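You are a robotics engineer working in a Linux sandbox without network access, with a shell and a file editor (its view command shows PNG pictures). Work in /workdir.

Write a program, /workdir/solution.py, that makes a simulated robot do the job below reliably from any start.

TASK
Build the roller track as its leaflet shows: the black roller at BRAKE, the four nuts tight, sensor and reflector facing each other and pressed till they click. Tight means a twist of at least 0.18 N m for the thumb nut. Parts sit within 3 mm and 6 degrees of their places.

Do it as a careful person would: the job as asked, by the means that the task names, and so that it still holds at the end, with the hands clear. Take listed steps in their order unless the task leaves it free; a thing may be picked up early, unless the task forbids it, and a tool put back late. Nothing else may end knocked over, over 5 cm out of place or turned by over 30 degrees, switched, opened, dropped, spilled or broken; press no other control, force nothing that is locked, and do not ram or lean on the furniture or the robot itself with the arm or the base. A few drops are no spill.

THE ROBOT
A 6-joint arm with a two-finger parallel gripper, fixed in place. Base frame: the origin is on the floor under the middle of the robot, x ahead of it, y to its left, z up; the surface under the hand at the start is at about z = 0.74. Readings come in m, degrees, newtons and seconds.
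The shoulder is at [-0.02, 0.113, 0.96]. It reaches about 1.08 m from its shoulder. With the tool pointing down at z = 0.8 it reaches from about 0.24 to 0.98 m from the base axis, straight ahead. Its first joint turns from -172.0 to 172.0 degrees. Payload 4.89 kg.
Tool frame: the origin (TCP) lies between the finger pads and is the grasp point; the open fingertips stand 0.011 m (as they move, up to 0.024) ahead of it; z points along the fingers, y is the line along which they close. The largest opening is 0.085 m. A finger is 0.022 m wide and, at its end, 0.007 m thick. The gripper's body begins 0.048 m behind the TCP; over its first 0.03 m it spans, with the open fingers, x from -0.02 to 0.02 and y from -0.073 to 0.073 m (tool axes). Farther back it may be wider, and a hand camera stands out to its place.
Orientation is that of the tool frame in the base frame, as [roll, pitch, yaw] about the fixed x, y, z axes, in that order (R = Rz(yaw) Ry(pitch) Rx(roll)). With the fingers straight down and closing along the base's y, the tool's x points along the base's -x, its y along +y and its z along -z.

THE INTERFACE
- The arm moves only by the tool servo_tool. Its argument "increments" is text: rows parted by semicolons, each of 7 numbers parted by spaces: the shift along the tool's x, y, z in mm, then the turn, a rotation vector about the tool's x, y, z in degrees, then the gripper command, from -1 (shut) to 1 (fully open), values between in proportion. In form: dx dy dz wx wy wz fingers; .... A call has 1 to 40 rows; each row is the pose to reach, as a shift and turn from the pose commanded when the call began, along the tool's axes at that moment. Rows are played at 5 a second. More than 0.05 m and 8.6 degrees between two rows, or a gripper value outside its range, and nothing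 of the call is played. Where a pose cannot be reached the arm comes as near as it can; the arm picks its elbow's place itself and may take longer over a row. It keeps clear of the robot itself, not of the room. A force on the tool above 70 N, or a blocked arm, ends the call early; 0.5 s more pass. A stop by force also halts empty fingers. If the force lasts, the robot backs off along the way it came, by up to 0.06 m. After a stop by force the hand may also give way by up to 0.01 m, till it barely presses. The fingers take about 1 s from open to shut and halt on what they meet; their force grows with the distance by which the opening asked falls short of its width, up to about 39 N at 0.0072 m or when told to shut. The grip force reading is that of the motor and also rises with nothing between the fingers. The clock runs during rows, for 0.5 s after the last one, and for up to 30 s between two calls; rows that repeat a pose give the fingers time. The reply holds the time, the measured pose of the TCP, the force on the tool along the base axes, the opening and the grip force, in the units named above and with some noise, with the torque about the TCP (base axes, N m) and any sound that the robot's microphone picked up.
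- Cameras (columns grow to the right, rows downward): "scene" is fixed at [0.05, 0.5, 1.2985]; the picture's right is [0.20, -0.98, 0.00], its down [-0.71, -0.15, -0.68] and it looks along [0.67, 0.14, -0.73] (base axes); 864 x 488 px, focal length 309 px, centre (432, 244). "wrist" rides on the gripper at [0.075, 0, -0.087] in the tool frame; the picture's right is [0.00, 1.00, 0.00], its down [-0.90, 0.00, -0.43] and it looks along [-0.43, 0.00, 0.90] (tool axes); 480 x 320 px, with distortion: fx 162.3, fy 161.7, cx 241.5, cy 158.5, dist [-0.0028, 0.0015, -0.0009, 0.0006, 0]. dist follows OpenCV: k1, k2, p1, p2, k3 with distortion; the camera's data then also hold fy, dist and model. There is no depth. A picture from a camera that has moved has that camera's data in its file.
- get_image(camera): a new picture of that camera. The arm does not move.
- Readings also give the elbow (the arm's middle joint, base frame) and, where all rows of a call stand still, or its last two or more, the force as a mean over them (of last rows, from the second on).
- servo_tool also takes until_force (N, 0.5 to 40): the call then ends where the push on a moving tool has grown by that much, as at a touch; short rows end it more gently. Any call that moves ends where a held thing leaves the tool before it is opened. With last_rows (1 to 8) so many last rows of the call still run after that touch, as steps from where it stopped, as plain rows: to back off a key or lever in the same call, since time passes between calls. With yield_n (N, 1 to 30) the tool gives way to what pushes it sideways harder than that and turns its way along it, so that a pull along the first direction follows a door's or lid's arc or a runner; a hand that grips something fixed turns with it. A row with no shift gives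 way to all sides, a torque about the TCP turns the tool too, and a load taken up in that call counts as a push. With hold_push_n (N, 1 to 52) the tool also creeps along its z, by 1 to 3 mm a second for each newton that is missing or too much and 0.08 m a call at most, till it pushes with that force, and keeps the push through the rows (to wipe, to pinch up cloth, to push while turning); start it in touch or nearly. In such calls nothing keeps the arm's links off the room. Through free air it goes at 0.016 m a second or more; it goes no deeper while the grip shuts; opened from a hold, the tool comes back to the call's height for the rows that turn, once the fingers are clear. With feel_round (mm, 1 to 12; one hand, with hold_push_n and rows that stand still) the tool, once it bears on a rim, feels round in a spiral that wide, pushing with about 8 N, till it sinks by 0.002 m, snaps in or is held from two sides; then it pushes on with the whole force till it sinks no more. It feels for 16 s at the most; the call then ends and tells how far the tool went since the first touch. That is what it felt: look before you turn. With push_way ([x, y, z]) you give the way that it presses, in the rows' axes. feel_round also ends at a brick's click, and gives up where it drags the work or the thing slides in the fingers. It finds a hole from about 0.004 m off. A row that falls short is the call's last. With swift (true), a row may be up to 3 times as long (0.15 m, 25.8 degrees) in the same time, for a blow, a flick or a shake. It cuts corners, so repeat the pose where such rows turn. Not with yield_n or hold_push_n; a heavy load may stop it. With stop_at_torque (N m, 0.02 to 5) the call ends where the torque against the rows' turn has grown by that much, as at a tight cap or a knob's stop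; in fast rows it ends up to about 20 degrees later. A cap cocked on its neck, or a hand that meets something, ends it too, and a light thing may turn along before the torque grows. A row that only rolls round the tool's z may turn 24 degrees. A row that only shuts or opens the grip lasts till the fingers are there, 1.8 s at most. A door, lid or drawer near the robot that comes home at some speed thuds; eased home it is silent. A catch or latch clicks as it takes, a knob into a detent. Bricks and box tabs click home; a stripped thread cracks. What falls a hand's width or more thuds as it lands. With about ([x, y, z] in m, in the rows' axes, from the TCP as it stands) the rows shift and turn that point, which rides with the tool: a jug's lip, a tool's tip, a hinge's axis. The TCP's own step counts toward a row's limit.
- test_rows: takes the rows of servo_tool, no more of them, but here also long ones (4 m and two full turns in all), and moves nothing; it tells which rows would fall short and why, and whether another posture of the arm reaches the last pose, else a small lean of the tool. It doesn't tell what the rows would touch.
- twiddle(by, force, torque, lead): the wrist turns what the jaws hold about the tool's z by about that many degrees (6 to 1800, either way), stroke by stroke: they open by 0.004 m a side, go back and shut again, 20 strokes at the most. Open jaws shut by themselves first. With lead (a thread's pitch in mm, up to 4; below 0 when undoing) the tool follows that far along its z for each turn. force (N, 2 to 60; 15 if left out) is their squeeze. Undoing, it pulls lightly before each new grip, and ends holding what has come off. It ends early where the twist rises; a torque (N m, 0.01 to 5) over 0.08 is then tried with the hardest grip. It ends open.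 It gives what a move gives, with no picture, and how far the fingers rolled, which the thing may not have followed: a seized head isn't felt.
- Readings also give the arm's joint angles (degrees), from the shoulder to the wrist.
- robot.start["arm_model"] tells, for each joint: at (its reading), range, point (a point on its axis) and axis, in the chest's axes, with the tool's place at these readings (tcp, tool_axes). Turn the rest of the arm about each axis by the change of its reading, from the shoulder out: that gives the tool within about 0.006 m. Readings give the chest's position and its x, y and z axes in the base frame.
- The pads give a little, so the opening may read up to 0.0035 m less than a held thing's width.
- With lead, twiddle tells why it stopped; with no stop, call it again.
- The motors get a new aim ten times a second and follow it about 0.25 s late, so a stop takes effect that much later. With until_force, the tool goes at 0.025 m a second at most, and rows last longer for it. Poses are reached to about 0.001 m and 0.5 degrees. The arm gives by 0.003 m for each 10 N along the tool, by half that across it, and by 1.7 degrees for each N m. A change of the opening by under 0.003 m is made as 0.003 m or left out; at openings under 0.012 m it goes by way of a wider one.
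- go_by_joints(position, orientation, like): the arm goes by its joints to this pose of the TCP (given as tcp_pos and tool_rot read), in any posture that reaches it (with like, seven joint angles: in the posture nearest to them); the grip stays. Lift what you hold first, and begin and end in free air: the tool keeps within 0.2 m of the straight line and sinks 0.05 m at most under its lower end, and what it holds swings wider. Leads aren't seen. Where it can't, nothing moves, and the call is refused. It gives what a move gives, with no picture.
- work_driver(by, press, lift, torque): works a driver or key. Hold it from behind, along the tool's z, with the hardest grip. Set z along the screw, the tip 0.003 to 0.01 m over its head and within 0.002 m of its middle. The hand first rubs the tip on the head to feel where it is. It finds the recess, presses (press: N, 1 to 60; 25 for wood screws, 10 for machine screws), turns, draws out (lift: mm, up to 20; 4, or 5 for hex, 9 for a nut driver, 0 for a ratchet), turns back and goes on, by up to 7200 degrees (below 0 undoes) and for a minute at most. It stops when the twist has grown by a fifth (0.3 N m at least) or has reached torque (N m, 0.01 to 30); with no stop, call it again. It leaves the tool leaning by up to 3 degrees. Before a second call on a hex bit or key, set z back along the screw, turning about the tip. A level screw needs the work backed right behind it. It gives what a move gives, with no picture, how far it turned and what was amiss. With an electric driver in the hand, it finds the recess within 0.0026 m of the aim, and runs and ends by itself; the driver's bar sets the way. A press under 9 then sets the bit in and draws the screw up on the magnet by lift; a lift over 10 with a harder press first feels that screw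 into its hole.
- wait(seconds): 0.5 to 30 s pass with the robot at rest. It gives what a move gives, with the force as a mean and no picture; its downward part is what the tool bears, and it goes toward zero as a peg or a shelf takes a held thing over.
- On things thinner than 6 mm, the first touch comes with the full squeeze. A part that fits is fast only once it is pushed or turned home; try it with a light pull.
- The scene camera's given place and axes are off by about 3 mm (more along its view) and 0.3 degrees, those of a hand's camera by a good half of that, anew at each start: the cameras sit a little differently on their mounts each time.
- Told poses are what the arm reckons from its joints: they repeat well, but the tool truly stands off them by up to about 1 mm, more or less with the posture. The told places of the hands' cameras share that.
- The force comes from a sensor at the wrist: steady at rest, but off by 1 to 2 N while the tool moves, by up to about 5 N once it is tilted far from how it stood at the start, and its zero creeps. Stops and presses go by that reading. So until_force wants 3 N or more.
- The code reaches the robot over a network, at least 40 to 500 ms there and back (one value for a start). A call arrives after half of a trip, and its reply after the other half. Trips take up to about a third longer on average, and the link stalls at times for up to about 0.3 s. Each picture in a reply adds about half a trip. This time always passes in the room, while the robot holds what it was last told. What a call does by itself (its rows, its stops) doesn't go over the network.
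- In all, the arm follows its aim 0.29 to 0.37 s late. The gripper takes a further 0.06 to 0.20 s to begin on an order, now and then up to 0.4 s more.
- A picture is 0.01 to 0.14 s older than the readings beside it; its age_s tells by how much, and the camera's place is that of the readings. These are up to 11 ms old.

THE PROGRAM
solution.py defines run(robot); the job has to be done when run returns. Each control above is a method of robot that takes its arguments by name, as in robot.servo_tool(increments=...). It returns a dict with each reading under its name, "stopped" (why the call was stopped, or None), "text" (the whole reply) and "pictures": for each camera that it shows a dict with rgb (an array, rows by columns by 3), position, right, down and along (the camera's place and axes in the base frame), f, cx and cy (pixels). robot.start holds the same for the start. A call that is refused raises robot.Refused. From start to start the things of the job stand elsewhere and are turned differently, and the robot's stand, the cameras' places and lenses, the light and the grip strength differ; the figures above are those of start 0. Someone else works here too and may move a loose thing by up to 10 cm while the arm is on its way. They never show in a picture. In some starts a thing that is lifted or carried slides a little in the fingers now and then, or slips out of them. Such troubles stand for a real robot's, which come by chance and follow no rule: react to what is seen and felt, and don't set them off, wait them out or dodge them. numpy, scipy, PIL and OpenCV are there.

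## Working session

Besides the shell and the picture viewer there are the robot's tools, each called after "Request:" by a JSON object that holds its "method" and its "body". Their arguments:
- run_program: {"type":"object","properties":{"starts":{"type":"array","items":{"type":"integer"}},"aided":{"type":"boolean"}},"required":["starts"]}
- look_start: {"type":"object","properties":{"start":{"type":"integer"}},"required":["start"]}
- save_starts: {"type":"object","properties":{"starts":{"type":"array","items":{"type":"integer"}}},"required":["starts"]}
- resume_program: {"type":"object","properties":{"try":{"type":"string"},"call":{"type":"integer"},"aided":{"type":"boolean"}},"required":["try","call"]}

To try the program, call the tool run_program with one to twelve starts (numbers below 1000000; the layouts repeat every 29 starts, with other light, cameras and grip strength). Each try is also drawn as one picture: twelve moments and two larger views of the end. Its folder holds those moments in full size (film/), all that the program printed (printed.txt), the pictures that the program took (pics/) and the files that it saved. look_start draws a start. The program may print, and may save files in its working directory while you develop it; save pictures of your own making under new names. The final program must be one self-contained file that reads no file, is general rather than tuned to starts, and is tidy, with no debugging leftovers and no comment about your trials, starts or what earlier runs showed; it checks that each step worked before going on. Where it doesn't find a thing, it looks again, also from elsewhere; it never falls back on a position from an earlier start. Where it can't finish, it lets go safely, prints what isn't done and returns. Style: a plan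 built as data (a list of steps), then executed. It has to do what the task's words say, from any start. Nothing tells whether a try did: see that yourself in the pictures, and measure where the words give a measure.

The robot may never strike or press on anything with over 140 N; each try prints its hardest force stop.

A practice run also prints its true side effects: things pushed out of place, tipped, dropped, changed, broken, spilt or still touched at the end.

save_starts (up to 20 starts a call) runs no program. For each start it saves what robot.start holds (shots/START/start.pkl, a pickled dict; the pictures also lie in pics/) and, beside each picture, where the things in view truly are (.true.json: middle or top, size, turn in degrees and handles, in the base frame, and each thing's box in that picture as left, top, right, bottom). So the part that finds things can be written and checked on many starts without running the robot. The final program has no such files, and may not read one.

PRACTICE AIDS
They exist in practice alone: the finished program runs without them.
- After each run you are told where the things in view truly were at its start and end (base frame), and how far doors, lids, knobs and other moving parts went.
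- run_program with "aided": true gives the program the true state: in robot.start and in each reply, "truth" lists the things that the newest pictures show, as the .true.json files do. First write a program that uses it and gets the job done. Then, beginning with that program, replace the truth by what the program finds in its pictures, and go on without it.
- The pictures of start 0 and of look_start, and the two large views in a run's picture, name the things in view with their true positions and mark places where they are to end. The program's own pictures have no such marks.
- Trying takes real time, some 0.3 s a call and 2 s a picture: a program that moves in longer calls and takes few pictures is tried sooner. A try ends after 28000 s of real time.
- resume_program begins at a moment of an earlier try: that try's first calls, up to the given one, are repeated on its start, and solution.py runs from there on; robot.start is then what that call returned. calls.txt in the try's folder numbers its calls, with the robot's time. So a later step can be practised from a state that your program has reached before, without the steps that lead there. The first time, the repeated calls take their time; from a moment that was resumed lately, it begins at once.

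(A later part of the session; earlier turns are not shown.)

View /workdir/dev/c.png

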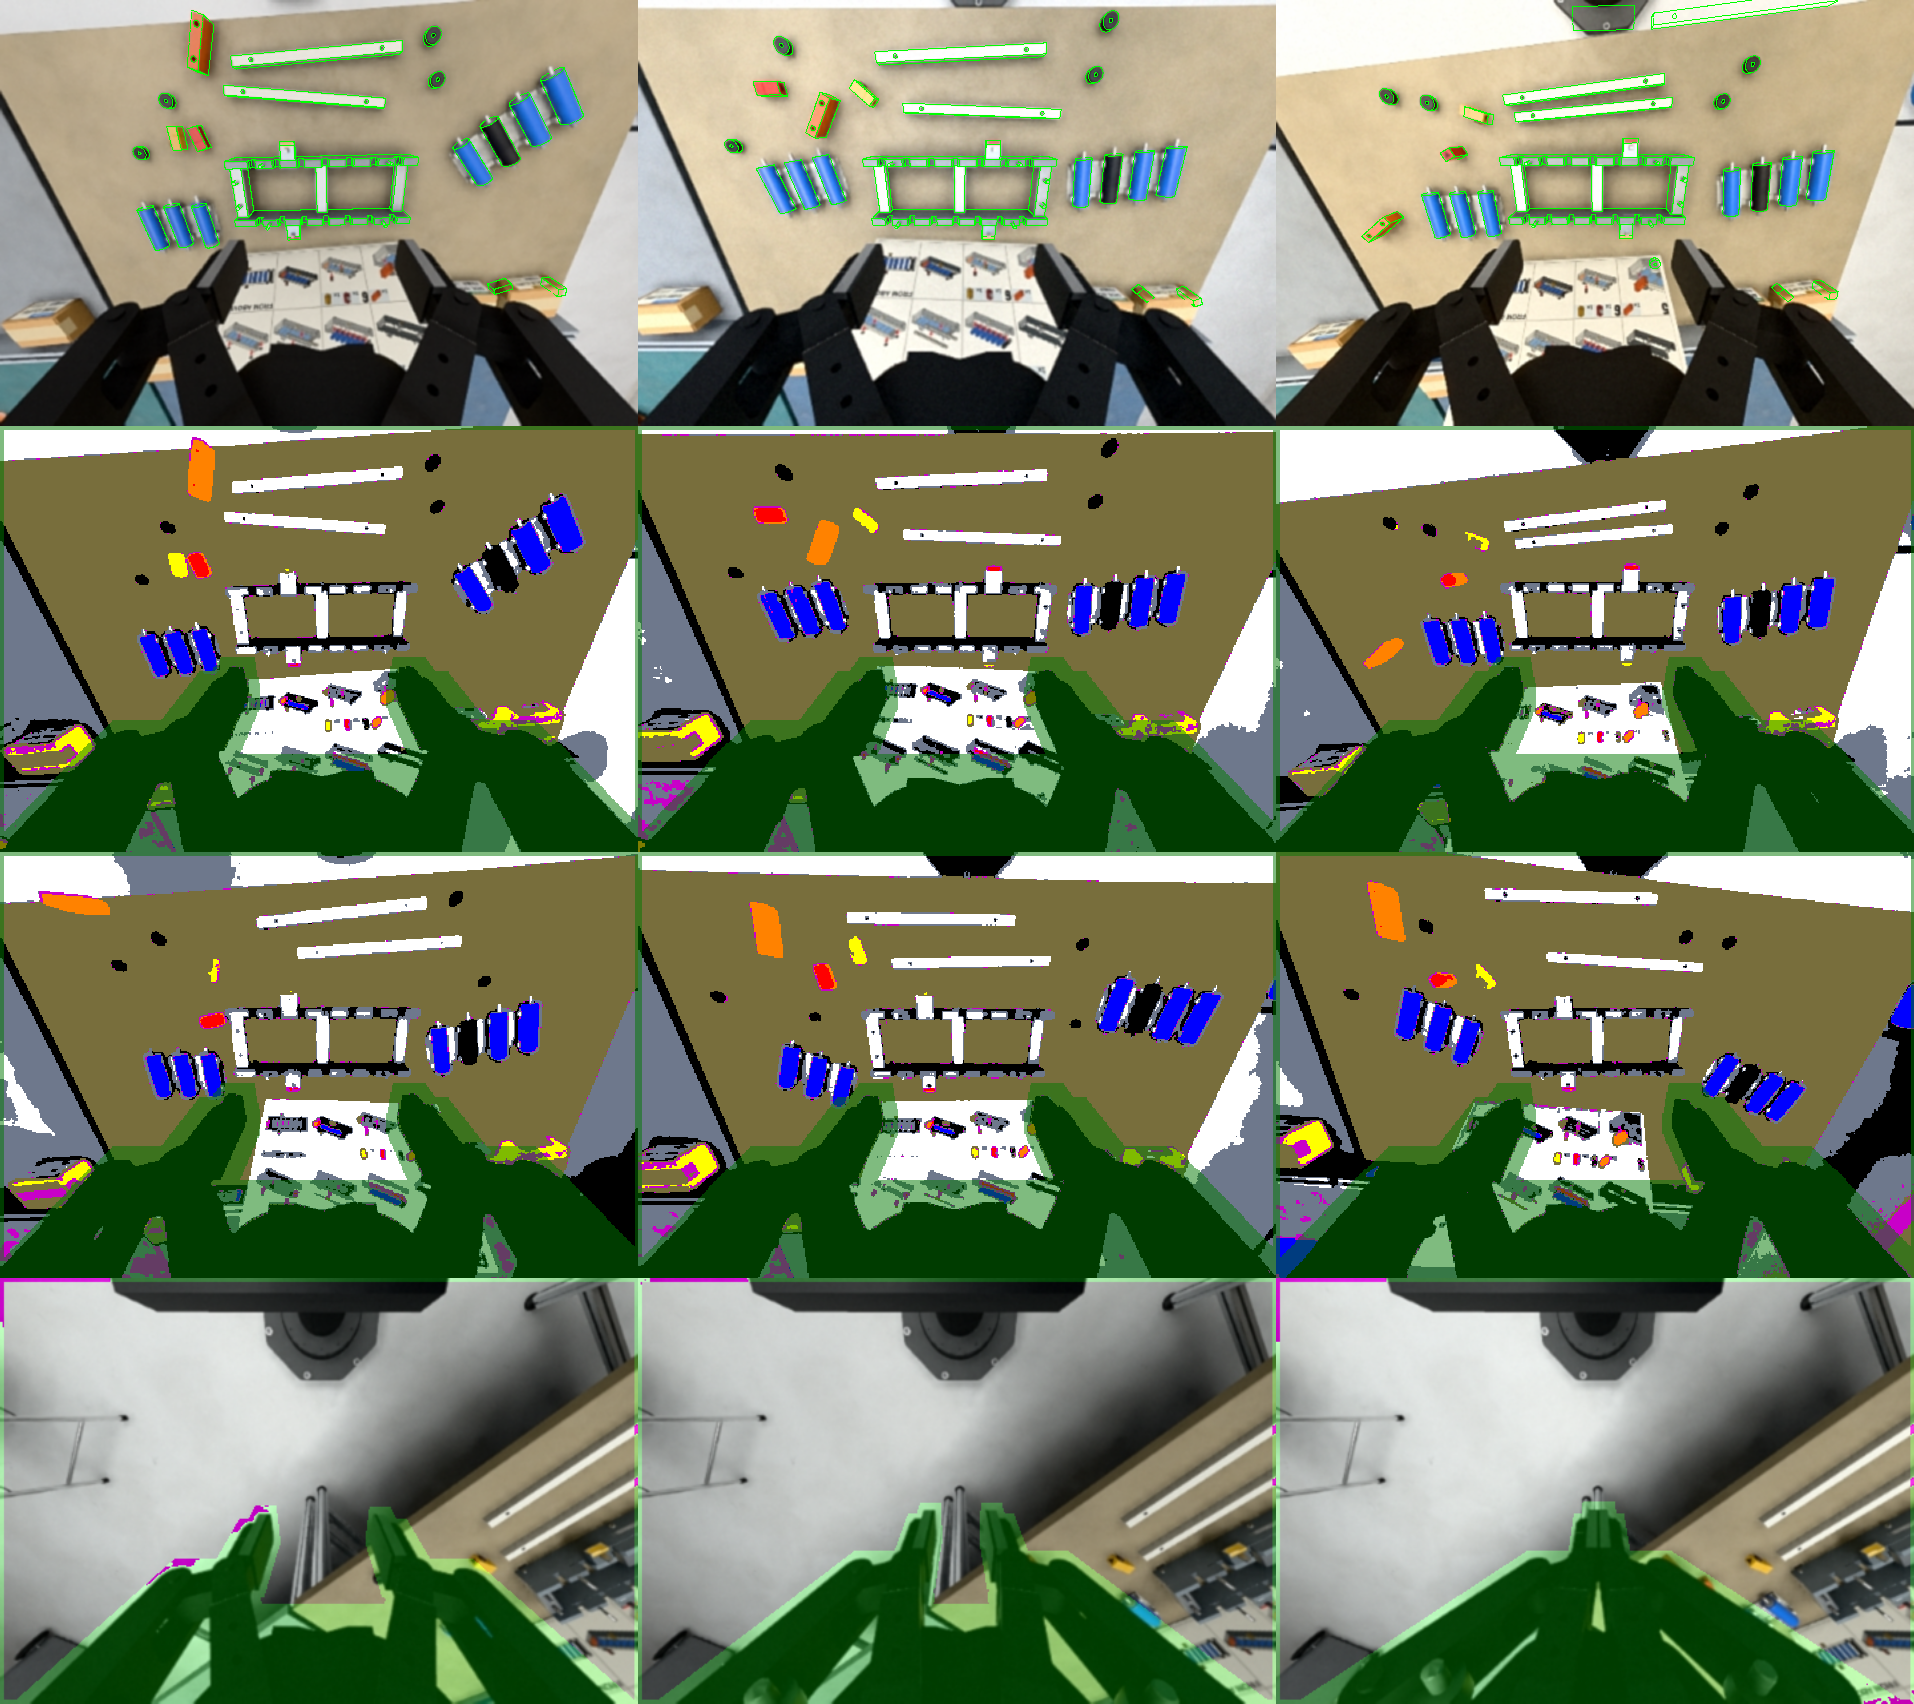

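```bash
cd /workdir && ls && ls src dev && cat src/a_geom.py && cat src/b_parts.py
```

```text
dev
pics
runs
shots
solution.py
src
start0
dev:
arm0.py
base.py
c.png
c1.png
cal0.pkl
calib.py
e1.py
e2.py
e3.py
e4.py
e5.py
eng.py
geo.py
lib.py
m_scene0.png
m_scene1.png
m_scene2.png
m_wrist0.png
m_wrist1.png
m_wrist2.png
mont.py
reach.py
show.py
t1.py
t2.py
t3.py
tab.py

src:
a_geom.py
b_parts.py
c_see.py
"""Builds the roller track of the leaflet: rollers, rails, nuts, end stop, reflector and sensor.

Lengths are in mm and angles in degrees. Things are found by their colour in the hand camera's
pictures and measured by fitting the edges of their models to the edges seen.
"""
from dataclasses import dataclass, field
from itertools import product

import cv2
import numpy as np
from scipy.optimize import minimize
from scipy.spatial import cKDTree
from scipy.spatial.transform import Rotation

X, Y, Z = np.eye(3)
TABLE_HEIGHT = 740.0


class Trouble(Exception):
    """Something didn't work; the step may be tried again."""


# ---------------------------------------------------------------------------------------------
# Geometry
# ---------------------------------------------------------------------------------------------

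def turn(axis, degrees):
    return cv2.Rodrigues(np.radians(degrees) * np.asarray(axis, float))[0]


def unit(v):
    v = np.asarray(v, float)
    return v / np.maximum(np.linalg.norm(v, axis=-1, keepdims=True), 1e-12)


def heading(v):
    return np.degrees(np.arctan2(v[1], v[0]))


def angle(a, b):
    return np.degrees(np.arccos(np.clip(unit(a) @ unit(b), -1, 1)))


def wrap(degrees):
    return (degrees + 180) % 360 - 180


def down(azimuth):
    """The tool pointing down, with its x (the camera's side) toward this azimuth."""
    return turn(Z, azimuth) @ np.diag([1.0, -1.0, -1.0])


class Pose:
    """A position p and a rotation R. Calling it carries points out of its own axes."""

    def __init__(self, p=(0, 0, 0), R=np.eye(3)):
        self.p, self.R = np.array(p, float), np.array(R, float)

    def __call__(self, points):
        return np.asarray(points, float) @ self.R.T + self.p

    def __mul__(self, other):
        return Pose(self(other.p), self.R @ other.R)

    def __add__(self, shift):
        return Pose(self.p + shift, self.R)

    @property
    def inv(self):
        return Pose(-self.R.T @ self.p, self.R.T)

    @property
    def six(self):
        """Shift and rotation vector."""
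        return np.r_[self.p, Rotation.from_matrix(self.R).as_rotvec(degrees=True)]

    @staticmethod
    def of(six):
        return Pose(six[:3], turn(six[3:], 1))

    def moved(self, six, axes=np.eye(3)):
        """Shifted along the given axes, and turned about them where it stands."""
        return Pose(self.p + axes @ six[:3], turn(axes @ six[3:], 1) @ self.R)


class Shape:
    """Convex solids, which hide and obstruct, and points on the edges that a camera can see."""

    SPACING = 1.5

    def __init__(self):
        self.solids, self.corners, self.rods, self.lines = [], [], [], []

    def line(self, a, b, face1, face2):
        a, b = np.asarray(a, float), np.asarray(b, float)
        n = max(1, round(np.linalg.norm(b - a) / self.SPACING))
        points = a + np.outer((np.arange(n) + 0.5) / n, b - a)
        self.lines.append(np.hstack([points, np.tile(np.r_[unit(b - a), face1, face2], (n, 1))]))
        return self

    def prism(self, outline, low, high, at=Pose(), solid=True, edges=True):
        """A counter-clockwise outline drawn out along z."""
        flat = np.c_[np.asarray(outline, float), np.zeros(len(outline))]
        sides = unit(np.cross(np.roll(flat, -1, 0) - flat, Z)) @ at.R.T
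        bottom, top, up = at(flat + low * Z), at(flat + high * Z), at.R[:, 2]
        if solid:
            normals = np.vstack([sides, up, -up])
            self.solids.append((normals, np.sum(normals * np.vstack([bottom, top[0], bottom[0]]), 1)))
            self.corners.append(np.vstack([bottom, top]))
        for i in range(len(flat) if edges else 0):
            self.line(bottom[i - 1], bottom[i], sides[i - 1], -up)
            self.line(top[i - 1], top[i], sides[i - 1], up)
            self.line(bottom[i], top[i], sides[i - 1], sides[i])
        return self

    def box(self, xs, ys, zs, **how):
        (x0, x1), (y0, y1) = sorted(xs), sorted(ys)
        return self.prism([(x0, y0), (x1, y0), (x1, y1), (x0, y1)], *zs, **how)

    def ring(self, radius, z, facing, at=Pose(), rim=False):
        """The mouth of a hole in a face, or the rim of a rod."""
        a = np.linspace(0, 2 * np.pi, max(12, round(2 * np.pi * radius / self.SPACING)), endpoint=False)
        out = np.c_[np.cos(a), np.sin(a), 0 * a]
        face = np.tile(facing * Z, (len(a), 1))
        directions = [np.cross(Z, out), face, out if rim else face]
        self.lines.append(np.hstack([at(radius * out + z * Z)] + [v @ at.R.T for v in directions]))
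        return self

    def rod(self, radius, low, high, at=Pose(), rims=(-1, 1), edges=True):
        a = np.linspace(0, 2 * np.pi, 16, endpoint=False)
        self.prism(radius * np.c_[np.cos(a), np.sin(a)], low, high, at, edges=False)
        if edges:
            heights = np.arange(low + self.SPACING / 2, high, self.SPACING)
            self.rods.append((at(np.outer(heights, Z)), at.R[:, 2], radius))
            for facing in rims:
                self.ring(radius, high if facing > 0 else low, facing, at, rim=True)
        return self

    def edges(self, eye):
        """Points on the edges that face the eye, and the edges' directions there."""
        rows = np.vstack(self.lines)
        sight = eye - rows[:, :3]
        rows = rows[(np.sum(sight * rows[:, 6:9], 1) > 0) | (np.sum(sight * rows[:, 9:], 1) > 0)]
        points, along = [rows[:, :3]], [rows[:, 3:6]]
        for middles, axis, radius in self.rods:
            out = eye - middles[0]
            out = out - axis * (out @ axis)
            c = min(radius / max(np.linalg.norm(out), 1e-6), 0.99)
            for side in (-1, 1):
                across = side * np.sqrt(1 - c * c) * np.cross(axis, unit(out))
                points.append(middles + radius * (c * unit(out) + across))
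                along.append(np.tile(axis, (len(middles), 1)))
        return np.vstack(points), np.vstack(along)

    def hides(self, eye, points, margin=-0.15):
        hidden = np.zeros(len(points), bool)
        for normals, offsets in self.solids:
            rate = normals @ (points - eye).T
            t = (offsets + margin - normals @ eye)[:, None] / np.where(np.abs(rate) < 1e-9, 1e-9, rate)
            enters, leaves = np.where(rate < 0, t, 0).max(0), np.where(rate >= 0, t, 1).min(0)
            hidden |= np.maximum(enters, 0) < np.minimum(leaves, 1)
        return hidden

    def distance(self, points):
        """How near the nearest of the points comes, at least; below 0 inside."""
        return min((normals @ points.T - offsets[:, None]).max(0).min() for normals, offsets in self.solids)


# ---------------------------------------------------------------------------------------------
# The parts. The frame's origin is on the table under its middle; its x points to the end stop
# and its y to the red bracket. A part's origin is its middle, with the axes it has when mounted.
# ---------------------------------------------------------------------------------------------

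SLOTS = [-146 + 46 * k for k in range(7)]          # the first is the one marked BRAKE
STUDS = list(product((-123, 107), (-60, 60)))
STUD_TOP, RAIL_TOP, PLATE_TOP = 88, 76, 60
PEG_X, PEG_Y, PEG_TOP = 61, 86, 74
PIN_X, PIN_TOP = 168, 64
ALONG_Y = Pose(R=turn(X, -90))
ON_TABLE = (30, 30, 0, 0, 0, 20)                   # how far a pose may be off, axis by axis
FINGERTIP = 23.7                                   # ahead of the TCP, with the fingers nearly shut


def frame_shape():
    shape = Shape()
    outline = [(-180, 4), (180, 4), (180, PLATE_TOP)]
    for x in SLOTS[::-1]:
        outline += [(x + 7.4, PLATE_TOP), (x + 4.5, 57), (x + 4.5, 43),
                    (x - 4.5, 43), (x - 4.5, 57), (x - 7.4, PLATE_TOP)]
    outline.append((-180, PLATE_TOP))
    for side in (-1, 1):
        plate = sorted((53 * side, 67 * side))
        shape.prism(outline, *plate, at=Pose(R=turn(X, 90)), solid=False)
        shape.box((-180, 180), plate, (4, 43), edges=False)
        for tooth in zip([-180] + [x + 4.5 for x in SLOTS], [x - 4.5 for x in SLOTS] + [180]):
            shape.box(tooth, plate, (42, PLATE_TOP - 1), edges=False)
        shape.rod(3.8, 44, PIN_TOP - 1, Pose((PIN_X, 25 * side, 0)), rims=(1,))
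        shape.box((PEG_X - 13.2, PEG_X + 13.2), (67 * side, 100 * side), (48.3, PLATE_TOP))
        shape.box((PEG_X - 4, PEG_X + 4), (PEG_Y * side - 4, PEG_Y * side + 4), (PLATE_TOP, PEG_TOP), edges=False)
        shape.line((PEG_X - 12, 93 * side, PLATE_TOP), (PEG_X + 12, 93 * side, PLATE_TOP), Z, Z)
    for x, y in STUDS:
        shape.rod(2.8, PLATE_TOP, STUD_TOP - 1.5, Pose((x, y, 0)), rims=(1,))
    for x, top in ((-165.2, 23), (0, 23.8), (PIN_X, 43.8)):
        shape.box((x - 10.9, x + 10.9), (-53, 53), (4, top))
    return shape


def drilled_bar(half, radius, holes):
    shape = Shape().box(*[(-h, h) for h in half])
    for hole, facing in product(holes, (-1, 1)):
        shape.ring(radius, facing * half[2], facing, Pose((*hole, 0)))
    return shape


@dataclass
class Grasp:
    tool: Pose          # in the part's axes
    width: float
    cost: float = 0.0


def grasp(contact, approach, closing, past, width, cost=0.0):
    """The pads meet the part round the contact point; the fingertips reach so far past it."""
    approach = unit(approach)
    axes = np.c_[np.cross(closing, approach), closing, approach]
    return Grasp(Pose(np.asarray(contact, float) - (FINGERTIP - past) * approach, axes), width, cost)


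def turning_grasps(half, closing, width, middle=(0, 0, 0)):
    """Grasps of a block over each face and slanting over each edge round the closing axis."""
    a, b = [axis for axis in (X, Y, Z) if not axis @ closing]
    found = []
    for sign_a, sign_b, slant, side in product((-1, 1), (-1, 1), (0, 35, 45, 55, 90), (-1, 1)):
        c, s = np.cos(np.radians(slant)), np.sin(np.radians(slant))
        inset = min(a @ half, b @ half, 11)
        contact = middle + sign_a * a * (a @ half - inset) * (slant < 90) + sign_b * b * (b @ half - inset) * (slant > 0)
        rooms = [(2 * (axis @ half) - inset - 2.5 - 11 * across) / ahead
                 for axis, ahead, across in ((a, c, s), (b, s, c)) if ahead > 0.1]
        found.append(grasp(contact, -sign_a * c * a - sign_b * s * b, side * closing, min(*rooms, 7), width))
    return found


@dataclass(eq=False)
class Kind:
    name: str
    colour: str
    shape: Shape
    rests: list                     # the ways it can lie on the table, as poses over the table
    symmetries: list
    grasps: list                    # those with which it can be mounted
    turning: list = field(default_factory=list)     # those with which it can be turned over
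    faces: np.ndarray = None        # rows of point, normal, and 1 where it has its own colour
    margin: float = 5.0             # between finger and part before the fingers shut
    spread: tuple = ON_TABLE


def resting(shape, *rotations):
    return [Pose(-Z * (np.vstack(shape.corners) @ R.T)[:, 2].min(), R) for R in rotations]


def spins(axis, angles):
    return [Pose(R=turn(axis, a)) for a in angles]


def roller_kind(name, colour):
    shape = Shape().rod(15, -50, 50, ALONG_Y).rod(3, -66, 66, ALONG_Y, edges=False)
    grasps = [grasp((0, -shift, 0), turn(X, lean) @ -Z, X, past, 30, cost=(10 - past) + shift / 2)
              for lean in (0, -8, -15, -21, -27, 10) for past, shift in ((10, 0), (7, 0), (7, 6))]
    symmetries = [a * b for a in spins(Z, (0, 180)) for b in spins(Y, (0, -8, 8, -15, 15))]
    return Kind(name, colour, shape, [Pose(20 * Z)], symmetries, grasps, margin=6,
                spread=(30, 30, 3, 0, 0, 20))


def rail_kind():
    shape = drilled_bar((150, 8, 8), 3.4, [(-115, 0), (115, 0)])
    grasps = [grasp((x, 0, 0), -Z, -Y, 5, 16, cost) for x, cost in ((18, 0), (35, 8))]
    return Kind("guide rail", "white", shape, resting(shape, np.eye(3)), spins(Z, (0, 180)), grasps)


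def nut_kind():
    shape = Shape().rod(12.9, -2, 7.2).rod(7, -7.4, -1, edges=False).ring(3, 7.2, 1)
    grasps = [grasp((0, 0, 2.5), turn(Y, lean) @ -Z, Y, 6.5 - abs(lean) / 8, 26) for lean in (0,)]
    return Kind("thumb nut", "dark", shape, resting(shape, np.eye(3)), spins(Z, range(0, 360, 15)), grasps)


def stop_kind():
    half = np.array([9, 40, 18])
    shape = drilled_bar(half, 4.4, [(0, -25), (0, 25)])
    grasps = [grasp((0, 0, 6), turn(X, lean) @ -Z, X, 8, 18) for lean in (0, -10, -20, 10, 20)]
    return Kind("end stop", "orange", shape, resting(shape, np.eye(3)), spins(Z, (0, 180)), grasps)


def optic_kind(name, colour, window):
    """Sensor and reflector: a block with a socket below, an arrow on top and a window toward y."""
    half = np.array([11, 9, 22])
    shape = Shape().box(*[(-h, h) for h in half])
    if window == "lens":
        shape.rod(8, 8, 13, Pose((0, 0, 11)) * ALONG_Y, edges=False)
    else:
        shape.box((-9, 9), (8, 11), (-2, 20), edges=False)
    depth = np.vstack(shape.corners)[:, 1].max()
    faces = []
    for axis, side in product(range(3), (-1, 1)):
        spans = [[side * h] if i == axis else np.arange(2 - h, h - 1.9, 1.0) for i, h in enumerate(half)]
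        points = np.array(list(product(*spans)), float)
        x, y, z = points.T
        marked = np.zeros(len(points), bool)
        if (axis, side) == (2, 1):
            marked = (y > -5.5) & (np.abs(x) < (6.5 - y) * 0.58)
        if (axis, side) == (1, 1):
            marked = np.hypot(x, z - 11) < 8 if window == "lens" else z > -2
            points[marked, 1] = depth
        faces.append(np.c_[points, np.tile(side * np.eye(3)[axis], (len(points), 1)), ~marked])
    rests = resting(shape, np.eye(3), *[turn(X, 90) @ turn(Z, a) for a in (0, 90, 180, 270)], turn(X, 180))
    grasps = [grasp((0, 0, 11), -Z, side * X, 11, 22) for side in (-1, 1)]
    turning = (turning_grasps(half, X, 22) + turning_grasps(half, Y, 9 + depth, (0, (depth - 9) / 2, 0)))
    return Kind(name, colour, shape, rests, [Pose()], grasps, turning, np.vstack(faces), margin=7)


FRAME = frame_shape()
BLUE_ROLLER, BLACK_ROLLER = roller_kind("blue roller", "blue"), roller_kind("black roller", "dark")
RAIL, NUT, END_STOP = rail_kind(), nut_kind(), stop_kind()
SENSOR, REFLECTOR = optic_kind("sensor", "yellow", "lens"), optic_kind("reflector", "red", "mirror")
KINDS = [BLUE_ROLLER, BLACK_ROLLER, RAIL, NUT, END_STOP, SENSOR, REFLECTOR]


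@dataclass(eq=False)
class Thing:
    kind: Kind
    pose: Pose
    score: float = 0.0


def hand_boxes(opening):
    """Boxes round fingers, links, body, wrist and camera: (xs, ys, zs) in the tool's axes."""
    h = opening / 2
    tip = FINGERTIP - 57.2 * (1 - np.sqrt(1 - (opening / 114.3 - 0.11) ** 2))
    boxes = []
    for side in (-1, 1):
        boxes += [((-11, 11), (side * h, side * (h + 7)), (tip - 38, tip)),
                  ((-13, 13), (side * (h + 2), side * (h + 11)), (tip - 46, tip - 16)),
                  ((-13, 13), (side * h, side * (h + 28)), (tip - 56, tip - 44))]
    wide = 58 + opening / 6
    return boxes + [((-20, 20), (-wide, wide), (-80, -52)), ((-40, 40), (-45, 45), (-150, -70)),
                    ((-55, 55), (-55, 55), (-290, -150)), ((55, 100), (-22, 22), (-120, -74))]


def hand_points(opening):
    """Points spread through the hand, in the tool's axes."""
    grids = [np.meshgrid(*[np.linspace(*span, 2 + int(abs(span[1] - span[0]) / (7 if i < 6 else 20))) for span in box])
             for i, box in enumerate(hand_boxes(opening))]
    return np.vstack([np.stack(grid, -1).reshape(-1, 3) for grid in grids])
```

```bash
cd /workdir && cat src/c_see.py && cat dev/lib.py && cat dev/t3.py && cat dev/show.py
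```

```text
# ---------------------------------------------------------------------------------------------
# Seeing
# ---------------------------------------------------------------------------------------------

TABLE_COLOUR = np.array([170, 154, 125], np.float32)


def colour_masks(rgb):
    """Sorts the pixels by colour, with the table top as the measure of cast and brightness."""
    logs = np.log(rgb + 8)
    warm, yellowish = logs[..., 0] - logs[..., 1], logs[..., 1] - logs[..., 2]
    tan = (warm > 0) & (warm < 0.25) & (yellowish > 0.12) & (yellowish < 0.36) & (rgb[..., 0] > 70)
    table = np.median(rgb[tan], 0) if tan.mean() > 0.02 else TABLE_COLOUR
    even = rgb * (TABLE_COLOUR / table).astype(np.float32)
    hue, saturation, value = cv2.split(cv2.cvtColor(even, cv2.COLOR_RGB2HSV))
    bare = (hue > 24) & (hue < 56) & (saturation > 0.16) & (saturation < 0.42) & (value > 55)
    around = [cv2.blur(cv2.blur(v, (41, 41)), (41, 41)) for v in (value * bare, bare.astype(np.float32))]
    light = value / ((around[0] + 0.5) / (around[1] + 0.5 / TABLE_COLOUR[0]))
    vivid = value * saturation > 25
    neutral = (saturation < 0.15) | ((hue > 150) & (hue < 280) & (saturation < 0.36))
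    return {"table": bare,
            "blue": vivid & (hue > 200) & (hue < 240) & (saturation > 0.42),
            "red": vivid & ((hue > 340) | (hue < 11)) & (saturation > 0.3),
            "orange": vivid & (hue >= 11) & (hue < 31) & (saturation > 0.42),
            "yellow": vivid & (hue > 33) & (hue < 60) & (saturation > 0.41 + 0.5 * np.clip(1 - light, 0, 0.5)),
            "white": (saturation < 0.17) & (light > 1.08),
            "dark": ~vivid & ((light < 0.36) | (neutral & (light < 0.8))),
            "grey": neutral}


class View:
    """A picture with its camera. told is the camera's pose as the robot gives it."""

    def __init__(self, picture, mount=Pose()):
        axes = np.array([picture["right"], picture["down"], picture["along"]]).T
        self.told = Pose(1000 * np.array(picture["position"]), Rotation.from_matrix(axes).as_matrix())
        self.eye = self.told * mount
        self.focal = np.array([picture["f"], picture.get("fy", picture["f"])], float)
        self.centre = np.array([picture["cx"], picture["cy"]], float)
        self.dist = np.array(picture.get("dist", np.zeros(5)), float)
        self.rgb = cv2.GaussianBlur(picture["rgb"].astype(np.float32), (0, 0), 0.6)
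        self.colours = colour_masks(self.rgb)
        self.free = np.zeros(self.rgb.shape[:2], bool)
        self.free[3:-3, 3:-3] = True

    def project(self, points):
        q = (points - self.eye.p) @ self.eye.R
        x, y = (np.clip(q[..., i] / np.maximum(q[..., 2], 1e-3), -4, 4) for i in (0, 1))
        r = x * x + y * y
        k1, k2, p1, p2, k3 = self.dist
        m = 1 + r * (k1 + r * (k2 + r * k3))
        bent = [x * m + 2 * p1 * x * y + p2 * (r + 2 * x * x), y * m + p1 * (r + 2 * y * y) + 2 * p2 * x * y]
        return np.stack(bent, -1) * self.focal + self.centre

    def ground(self, pixels, height):
        """Where the rays through these pixels come down to this height."""
        flat = (np.asarray(pixels, float) - self.centre) / self.focal
        rays = np.c_[flat, np.ones(len(flat))] @ self.eye.R.T
        return self.eye.p + rays * ((height - self.eye.p[2]) / np.minimum(rays[:, 2:], -1e-3))

    def at(self, mask, points):
        """The mask's values where the points appear; False outside the picture."""
        pixels = np.rint(self.project(points)).astype(int)
        inside = np.all((pixels >= 0) & (pixels < mask.shape[::-1]), -1)
        pixels[~inside] = 0
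        return mask[pixels[..., 1], pixels[..., 0]] & inside

    def cover(self, hulls, grow=0):
        """The pixels covered by the convex hulls of these sets of points."""
        mask = np.zeros(self.free.shape, np.uint8)
        for points in hulls:
            if np.any((points - self.eye.p) @ self.eye.R[:, 2] > 5):
                cv2.fillConvexPoly(mask, cv2.convexHull(np.rint(16 * self.project(points)).astype(np.int32)), 1, shift=4)
        return (cv2.dilate(mask, np.ones((2 * grow + 1,) * 2)) if grow else mask) > 0

    def outline(self, shape, pose, grow=0):
        return self.cover([pose(corners) for corners in shape.corners], grow)

    def mask_hand(self, tool, opening, grow):
        """Leaves the gripper out of the picture's free part."""
        boxes = [np.array(list(product(*box))) for box in hand_boxes(opening)[:7]]
        boxes[6] = np.array(list(product((-20, 20), (-30, 30), (-80, -50))))
        for knuckle, side in ((2, -1), (5, 1)):
            foot = [(15, side * y, -72) for y in (0, 66)]
            boxes[knuckle] = np.vstack([boxes[knuckle], foot])
            boxes[knuckle][-2, 1] = side * min(opening / 2, 10)
        self.free &= ~self.cover([tool(box) for box in boxes], grow)


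def match_edges(view, shape, pose, reach, others):
    """For the model's visible edge points: the image's normals, how far along them the nearest
    edge lies, and how clear it is."""
    eye = pose.inv(view.eye.p)
    points, along = shape.edges(eye)
    keep = view.at(view.free, pose(points))
    points, along = points[keep], along[keep]
    keep = ~shape.hides(eye, points)
    points, along = pose(points[keep]), along[keep] @ pose.R.T
    for other in others:
        keep = ~other.kind.shape.hides(other.pose.inv(view.eye.p), other.pose.inv(points), 1.5)
        points, along = points[keep], along[keep]
    pixels = view.project(points)
    tangents = unit(view.project(points + 0.5 * along) - pixels)
    normals = tangents[:, ::-1] * [1, -1]
    pairs = cKDTree(pixels).query_pairs(2.6, output_type="ndarray")
    gaps = pixels[pairs[:, 0]] - pixels[pairs[:, 1]]
    crowded = pairs[np.abs(np.einsum("nkc,nc->nk", normals[pairs], gaps)).max(1) > 0.9]
    keep = ~np.isin(np.arange(len(points)), crowded)
    if not keep.any():
        return None
    points, pixels, tangents, normals = points[keep], pixels[keep], tangents[keep], normals[keep]
    steps = np.arange(-reach - 1, reach + 1.1, 0.5)
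    lines = pixels[:, None] + steps[:, None] * normals[:, None]
    profile = 0
    for k in (-1, 0, 1):
        spots = (lines + k * tangents[:, None]).astype(np.float32)
        profile = profile + cv2.remap(view.rgb, spots, None, cv2.INTER_CUBIC, borderMode=cv2.BORDER_REPLICATE) / 3
    slope = np.linalg.norm(profile[:, 2:] - profile[:, :-2], axis=2)
    before, here, after, steps = slope[:, :-2], slope[:, 1:-1], slope[:, 2:], steps[2:-2]
    merit = ((here >= before) & (here > after)) * np.sqrt(here) * np.exp(-(steps / reach) ** 2)
    best = np.arange(len(points)), merit.argmax(1)
    bend = np.minimum(before[best] - 2 * here[best] + after[best], -1e-6)
    offsets = steps[best[1]] + np.clip(0.25 * (before[best] - after[best]) / bend, -0.5, 0.5)
    return points, normals, offsets, np.clip((here[best] - 3) / 14, 0, 1) * (merit[best] > 0)


def fit(views, shape, pose, spread, axes=np.eye(3), reaches=(4, 3, 2, 2, 1.5), others=(), mount=None):
    """Moves the pose, along the given axes and as freely as spread allows, till the model's
    edges lie on those seen. With mount, the camera's error of mounting is fitted as well.
    Returns the pose, the share of the edges that agree, and the mount."""
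    spread = np.r_[spread, np.zeros(6) if mount is None else [4, 4, 4, 0.4, 0.4, 0.4]]
    stiffness, total, agreement = 1 / np.maximum(spread, 1e-5) ** 2, np.zeros(12), 0.0
    for reach in reaches:
        normal, pull, agree = np.diag(stiffness), -stiffness * total, []
        for view in views:
            found = match_edges(view, shape, pose, reach, others)
            if found is None:
                continue
            points, normals, offsets, clear = found
            q = view.eye.inv(points)
            lateral = normals * view.focal / q[:, 2:]
            g = np.c_[lateral, -np.sum(lateral * q[:, :2], 1) / q[:, 2]]
            world = g @ view.eye.R.T
            jacobian = np.c_[world @ axes, np.radians(np.cross(points - pose.p, world)) @ axes,
                             -g, -np.radians(np.cross(q, g))]
            weights = clear / (1 + (offsets / max(0.45, 0.35 * reach)) ** 2)
            normal += jacobian.T @ (jacobian * weights[:, None])
            pull += jacobian.T @ (weights * offsets)
            agree.append((np.abs(offsets) < 0.7) & (clear > 0.1))
        if not agree:
            return pose, 0.0, mount
        step = np.linalg.solve(normal, pull)
        total += step
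        pose, agreement = pose.moved(step[:6], axes), np.concatenate(agree).mean()
        if mount is not None:
            mount = mount * Pose.of(step[6:])
            for view in views:
                view.eye = view.told * mount
    return pose, agreement, mount


def colour_share(view, kind, pose, others=()):
    """How much of the part's visible outline has the part's colour."""
    inside = view.cover([pose(kind.shape.corners[0])]) & view.free
    for other in others:
        inside &= ~view.outline(other.kind.shape, other.pose)
    return (inside & view.colours[kind.colour]).sum() / max(inside.sum(), 20)


def face_agreement(views, kind, pose):
    """How well the arrow and the window are where this pose would put them."""
    points, normals, plain = pose(kind.faces[:, :3]), kind.faces[:, 3:6] @ pose.R.T, kind.faces[:, 6] > 0
    right = count = 0.0
    for view in views:
        weights = np.clip(np.sum(unit(view.eye.p - points) * normals, 1) - 0.25, 0, 0.4) * view.at(view.free, points)
        weights *= ~kind.shape.hides(pose.inv(view.eye.p), kind.faces[:, :3])
        right += weights @ (view.at(view.colours[kind.colour], points) == plain)
        count += weights.sum()
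    return right / max(count, 1e-6)


def match_blob(view, kind, rest, blob, usable):
    """The pose, lying as rest does, whose outline best covers a blob, and how well it does."""
    rows, columns = np.nonzero(blob)
    spots = view.ground(np.c_[columns, rows], rest.p[2])
    middle = np.r_[spots[:, :2].mean(0), 0]
    corners = kind.shape.corners[0]
    pad = 10 + int(0.3 * max(np.ptp(rows), np.ptp(columns)))
    top, left = max(rows.min() - pad, 0), max(columns.min() - pad, 0)
    window = np.s_[top:rows.max() + pad, left:columns.max() + pad]
    seen, counted = blob[window], usable[window]

    def placed(v):
        return Pose(middle + [v[0], v[1], 0], turn(Z, v[2])) * rest

    def misfit(v):
        mask = np.zeros(seen.shape, np.uint8)
        pixels = view.project(placed(v)(corners)) - (left, top)
        cv2.fillConvexPoly(mask, cv2.convexHull(np.rint(16 * pixels).astype(np.int32)), 1, shift=4)
        mask = (mask > 0) & counted
        return -(mask & seen).sum() / (mask | seen).sum()

    longest = heading(np.linalg.svd(spots[:, :2] - middle[:2], full_matrices=False)[2][0])
    start = min(([0, 0, longest + a] for a in range(0, 180, 15)), key=misfit)
    simplex = start + np.vstack([np.zeros(3), np.diag([5, 5, 5])])
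    best = minimize(misfit, start, method="Nelder-Mead", options={"initial_simplex": simplex, "maxfev": 60})
    return placed(best.x), -best.fun


def detect(view, kind, table, hidden):
    """The parts of this kind that lie on the table, outside the hidden pixels."""
    usable = view.free & ~hidden
    mask = (view.colours[kind.colour] & usable).astype(np.uint8)
    if kind.colour == "dark":
        mask = cv2.morphologyEx(mask, cv2.MORPH_OPEN, np.ones((3, 3)))
    mask = cv2.morphologyEx(mask, cv2.MORPH_CLOSE, np.ones((3, 3)))
    count, labels, stats, middles = cv2.connectedComponentsWithStats(mask)
    size = np.sort(np.ptp(kind.shape.corners[0], axis=0))
    things = []
    for i in range(1, count):
        sight = view.ground(middles[i:i + 1], table + 15)[0] - view.eye.p
        area = stats[i, 4] * (sight @ view.eye.R[:, 2]) ** 3 / np.linalg.norm(sight) / view.focal.prod()
        if stats[i, 4] < 20 or angle(sight, -Z) > 62 or not 0.35 * size[0] * size[1] < area < 2.2 * size[1] * size[2]:
            continue
        blob = labels == i
        near, far = (cv2.dilate(blob.astype(np.uint8), np.ones((k, k))) > 0 for k in (7, 17))
        if view.colours["table"][far & ~near & usable].sum() < 0.2 * (far & ~near & usable).sum():
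            continue
        tried, best = [], None
        for rest in kind.rests:
            extent = np.ptp(kind.shape.corners[0] @ rest.R.T, axis=0)[2].round()
            if extent in tried:
                continue
            tried.append(extent)
            pose, overlap = match_blob(view, kind, rest + table * Z, blob, usable)
            if overlap < 0.4:
                continue
            pose, agreement, _ = fit([view], kind.shape, pose, kind.spread)
            whole = view.at(usable, pose(kind.shape.corners[0])).mean()
            thing = Thing(kind, pose, (overlap + agreement) / 2 * whole ** 0.5)
            thing.dbg = (round(overlap, 2), round(agreement, 2), round(whole, 2))  #D
            if best is None or thing.score > best.score:
                best = thing
        if best is not None and best.score > 0.5:
            things.append(best)
    return things


def frame_guess(view, table):
    """Where grey bars round two windows of bare table show, or None. The ends aren't told apart."""
    cell = 4
    middle = view.ground([view.centre], table)[0]
    grid = np.stack(np.meshgrid(*[np.arange(-700, 700, cell)] * 2, [0]), -1)[:, :, 0] + middle + 35 * Z
    plan = (view.at(view.colours["grey"] & view.free, grid).astype(np.float32)
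            - view.at(view.colours["table"] & view.free, grid))
    u, v = np.meshgrid(*[np.arange(-232, 233, cell)] * 2)
    best, found = 0.8, None
    for yaw in range(0, 180, 3):
        x, y = np.abs(np.tensordot(turn(Z, -yaw)[:2, :2], [u, v], 1))
        bars = (x < 180) & (y < 68) & ((y > 52) | (x < 11) | (x > 155))
        bare = ((x > 25) & (x < 135) & (y < 35)) | ((x < 180) & (y > 85) & (y < 110))
        scores = cv2.matchTemplate(plan, (bars / bars.sum() - bare / bare.sum()).astype(np.float32), cv2.TM_CCORR)
        row, column = np.unravel_index(scores.argmax(), scores.shape)
        if scores.max() > best:
            best, found = scores.max(), Pose(grid[row + len(u) // 2, column + len(u) // 2] - 35 * Z, turn(Z, yaw))
    frame_guess.best = best  #D
    return found


import glob,pickle,json,time,sys,os
os.environ['OPENBLAS_NUM_THREADS']='1'
from PIL import Image
exec(''.join(open(f).read() for f in sorted(glob.glob('/workdir/src/[a-y]_*.py'))))
np.set_printoptions(precision=2,suppress=True,linewidth=170)
def load(f):
    if f.endswith('.png'):
        p=json.load(open(f[:-4]+'.json')); p['rgb']=np.array(Image.open(f).convert('RGB')); return p
    d=pickle.load(open(f,'rb')); return d['pictures']['wrist']
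def toolof(d): return Pose(1000*np.array(d['tcp_pos']),Rotation.from_euler('xyz',d['tool_rot'],degrees=True).as_matrix())
_d=pickle.load(open('/workdir/shots/0/start.pkl','rb')); M0=toolof(_d).inv*View(_d['pictures']['wrist']).told
def wv(f,mount=Pose(),w=85,grow=4):
    v=View(load(f),mount); v.tool=v.told*M0.inv; v.mask_hand(v.tool,w,grow); return v
PAL=dict(table=(120,110,60),grey=(110,120,140),white=(255,255,255),dark=(0,0,0),blue=(0,0,255),red=(255,0,0),orange=(255,130,0),yellow=(255,255,0))
def classes(v):
    im=np.full(v.rgb.shape,(200,0,200),np.uint8)
    for k,c in PAL.items(): im[v.colours[k]]=c
    im[~v.free]//=2; im[~v.free,1]+=60
    return im
def draw(v,items,sc=2,im=None):
    im=cv2.resize(v.rgb.clip(0,255).astype(np.uint8) if im is None else im,None,fx=sc,fy=sc,interpolation=cv2.INTER_CUBIC)
    for shape,pose in items:
        e=pose.inv(v.eye.p); P,_=shape.edges(e); P=P[~shape.hides(e,P)]
        for p in np.rint((v.project(pose(P))+.5)*sc-.5).astype(int):
            if 0<=p[0]<im.shape[1] and 0<=p[1]<im.shape[0]: im[p[1],p[0]]=(0,255,0)
    return im
def sheet(ims,cols,name='c'):
    H=max(i.shape[0] for i in ims);W=max(i.shape[1] for i in ims)
    ims=[np.pad(i,((0,H-i.shape[0]),(0,W-i.shape[1]),(0,0))) for i in ims]
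    while len(ims)%cols: ims.append(ims[0]*0)
    Image.fromarray(np.vstack([np.hstack(ims[i:i+cols]) for i in range(0,len(ims),cols)])).save(f'/workdir/dev/{name}.png')
from lib import *
print(np.array([(toolof(d).inv*View(d['pictures']['wrist']).told).six for d in (pickle.load(open(f'../shots/{s}/start.pkl','rb')) for s in range(6))]))
ims=[]
for s in range(1,7):
    v=wv(f'../runs/007_start{s}/v00.pkl',grow=7); T=pickle.load(open(f'../runs/007_start{s}/truth.pkl','rb'))
    t=time.time(); F=frame_guess(v,740); t1=time.time()-t
    fr=T[0]; print(s,F.p-np.array(fr['centre'])*1000,heading(F.R[:,0]),fr['yaw'],frame_guess.best,t1)
    res=[fit([v],FRAME,F*Pose(R=turn(Z,a)),ON_TABLE,reaches=(5,4,3,3,2,2)) for a in (0,180)]
    print([ (r[0].p-np.array(fr['centre'])*1000,round(heading(r[0].R[:,0]),1),round(r[1],2)) for r in res],time.time()-t)
    F=max(res,key=lambda r:r[1])[0]; hid=v.outline(FRAME,F,2); items=[(FRAME,F)]
    for k in KINDS:
        th=detect(v,k,740,hid); items+=[(k.shape,t.pose) for t in th]
        print('  ',k.name,[tuple(float(x) for x in t.dbg) for t in th])
    print(time.time()-t)
    ims+=[draw(v,items,1.33),cv2.resize(classes(v),None,fx=1.33,fy=1.33,interpolation=0)]
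for w in (60,30,0):
    v=wv(glob.glob('../runs/006*/')[0]+f'w{w:02d}.pkl',Pose.of(np.array([-0.28,-0.21,-3.98,0.15,0.1,-0.02])),w,3); im=v.rgb.astype(np.uint8); im[~v.free,1]+=60; ims.append(cv2.resize(im,None,fx=1.33,fy=1.33))
sheet(ims[0:12:2][:3]+ims[1:12:2][:3]+ims[1:12:2][3:]+ims[12:],3)
import sys,pickle,numpy as np,cv2
from PIL import Image
# usage: show.py scale cols files...
sc=float(sys.argv[1]); cols=int(sys.argv[2]); ims=[]
for f in sys.argv[3:]:
    crop=None
    if '@' in f: f,crop=f.split('@'); crop=[int(v) for v in crop.split(',')]
    if f.endswith('.pkl'):
        d=pickle.load(open(f,'rb')); d=d.get('pictures',{'x':d}); im=list(d.values())[0]['rgb']
    else: im=np.array(Image.open(f).convert('RGB'))
    if crop: im=im[crop[1]:crop[3],crop[0]:crop[2]]
    im=cv2.resize(im,None,fx=sc,fy=sc,interpolation=cv2.INTER_CUBIC if sc>1 else cv2.INTER_AREA)
    cv2.putText(im,f.split('/')[-1][:-4],(3,14),0,.5,(255,0,0),1)
    ims.append(im)
H=max(i.shape[0] for i in ims);W=max(i.shape[1] for i in ims)
ims=[np.pad(i,((0,H-i.shape[0]),(0,W-i.shape[1]),(0,0))) for i in ims]
while len(ims)%cols: ims.append(ims[0]*0)
Image.fromarray(np.vstack([np.hstack(ims[i:i+cols]) for i in range(0,len(ims),cols)])).save('/workdir/dev/c.png')
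```

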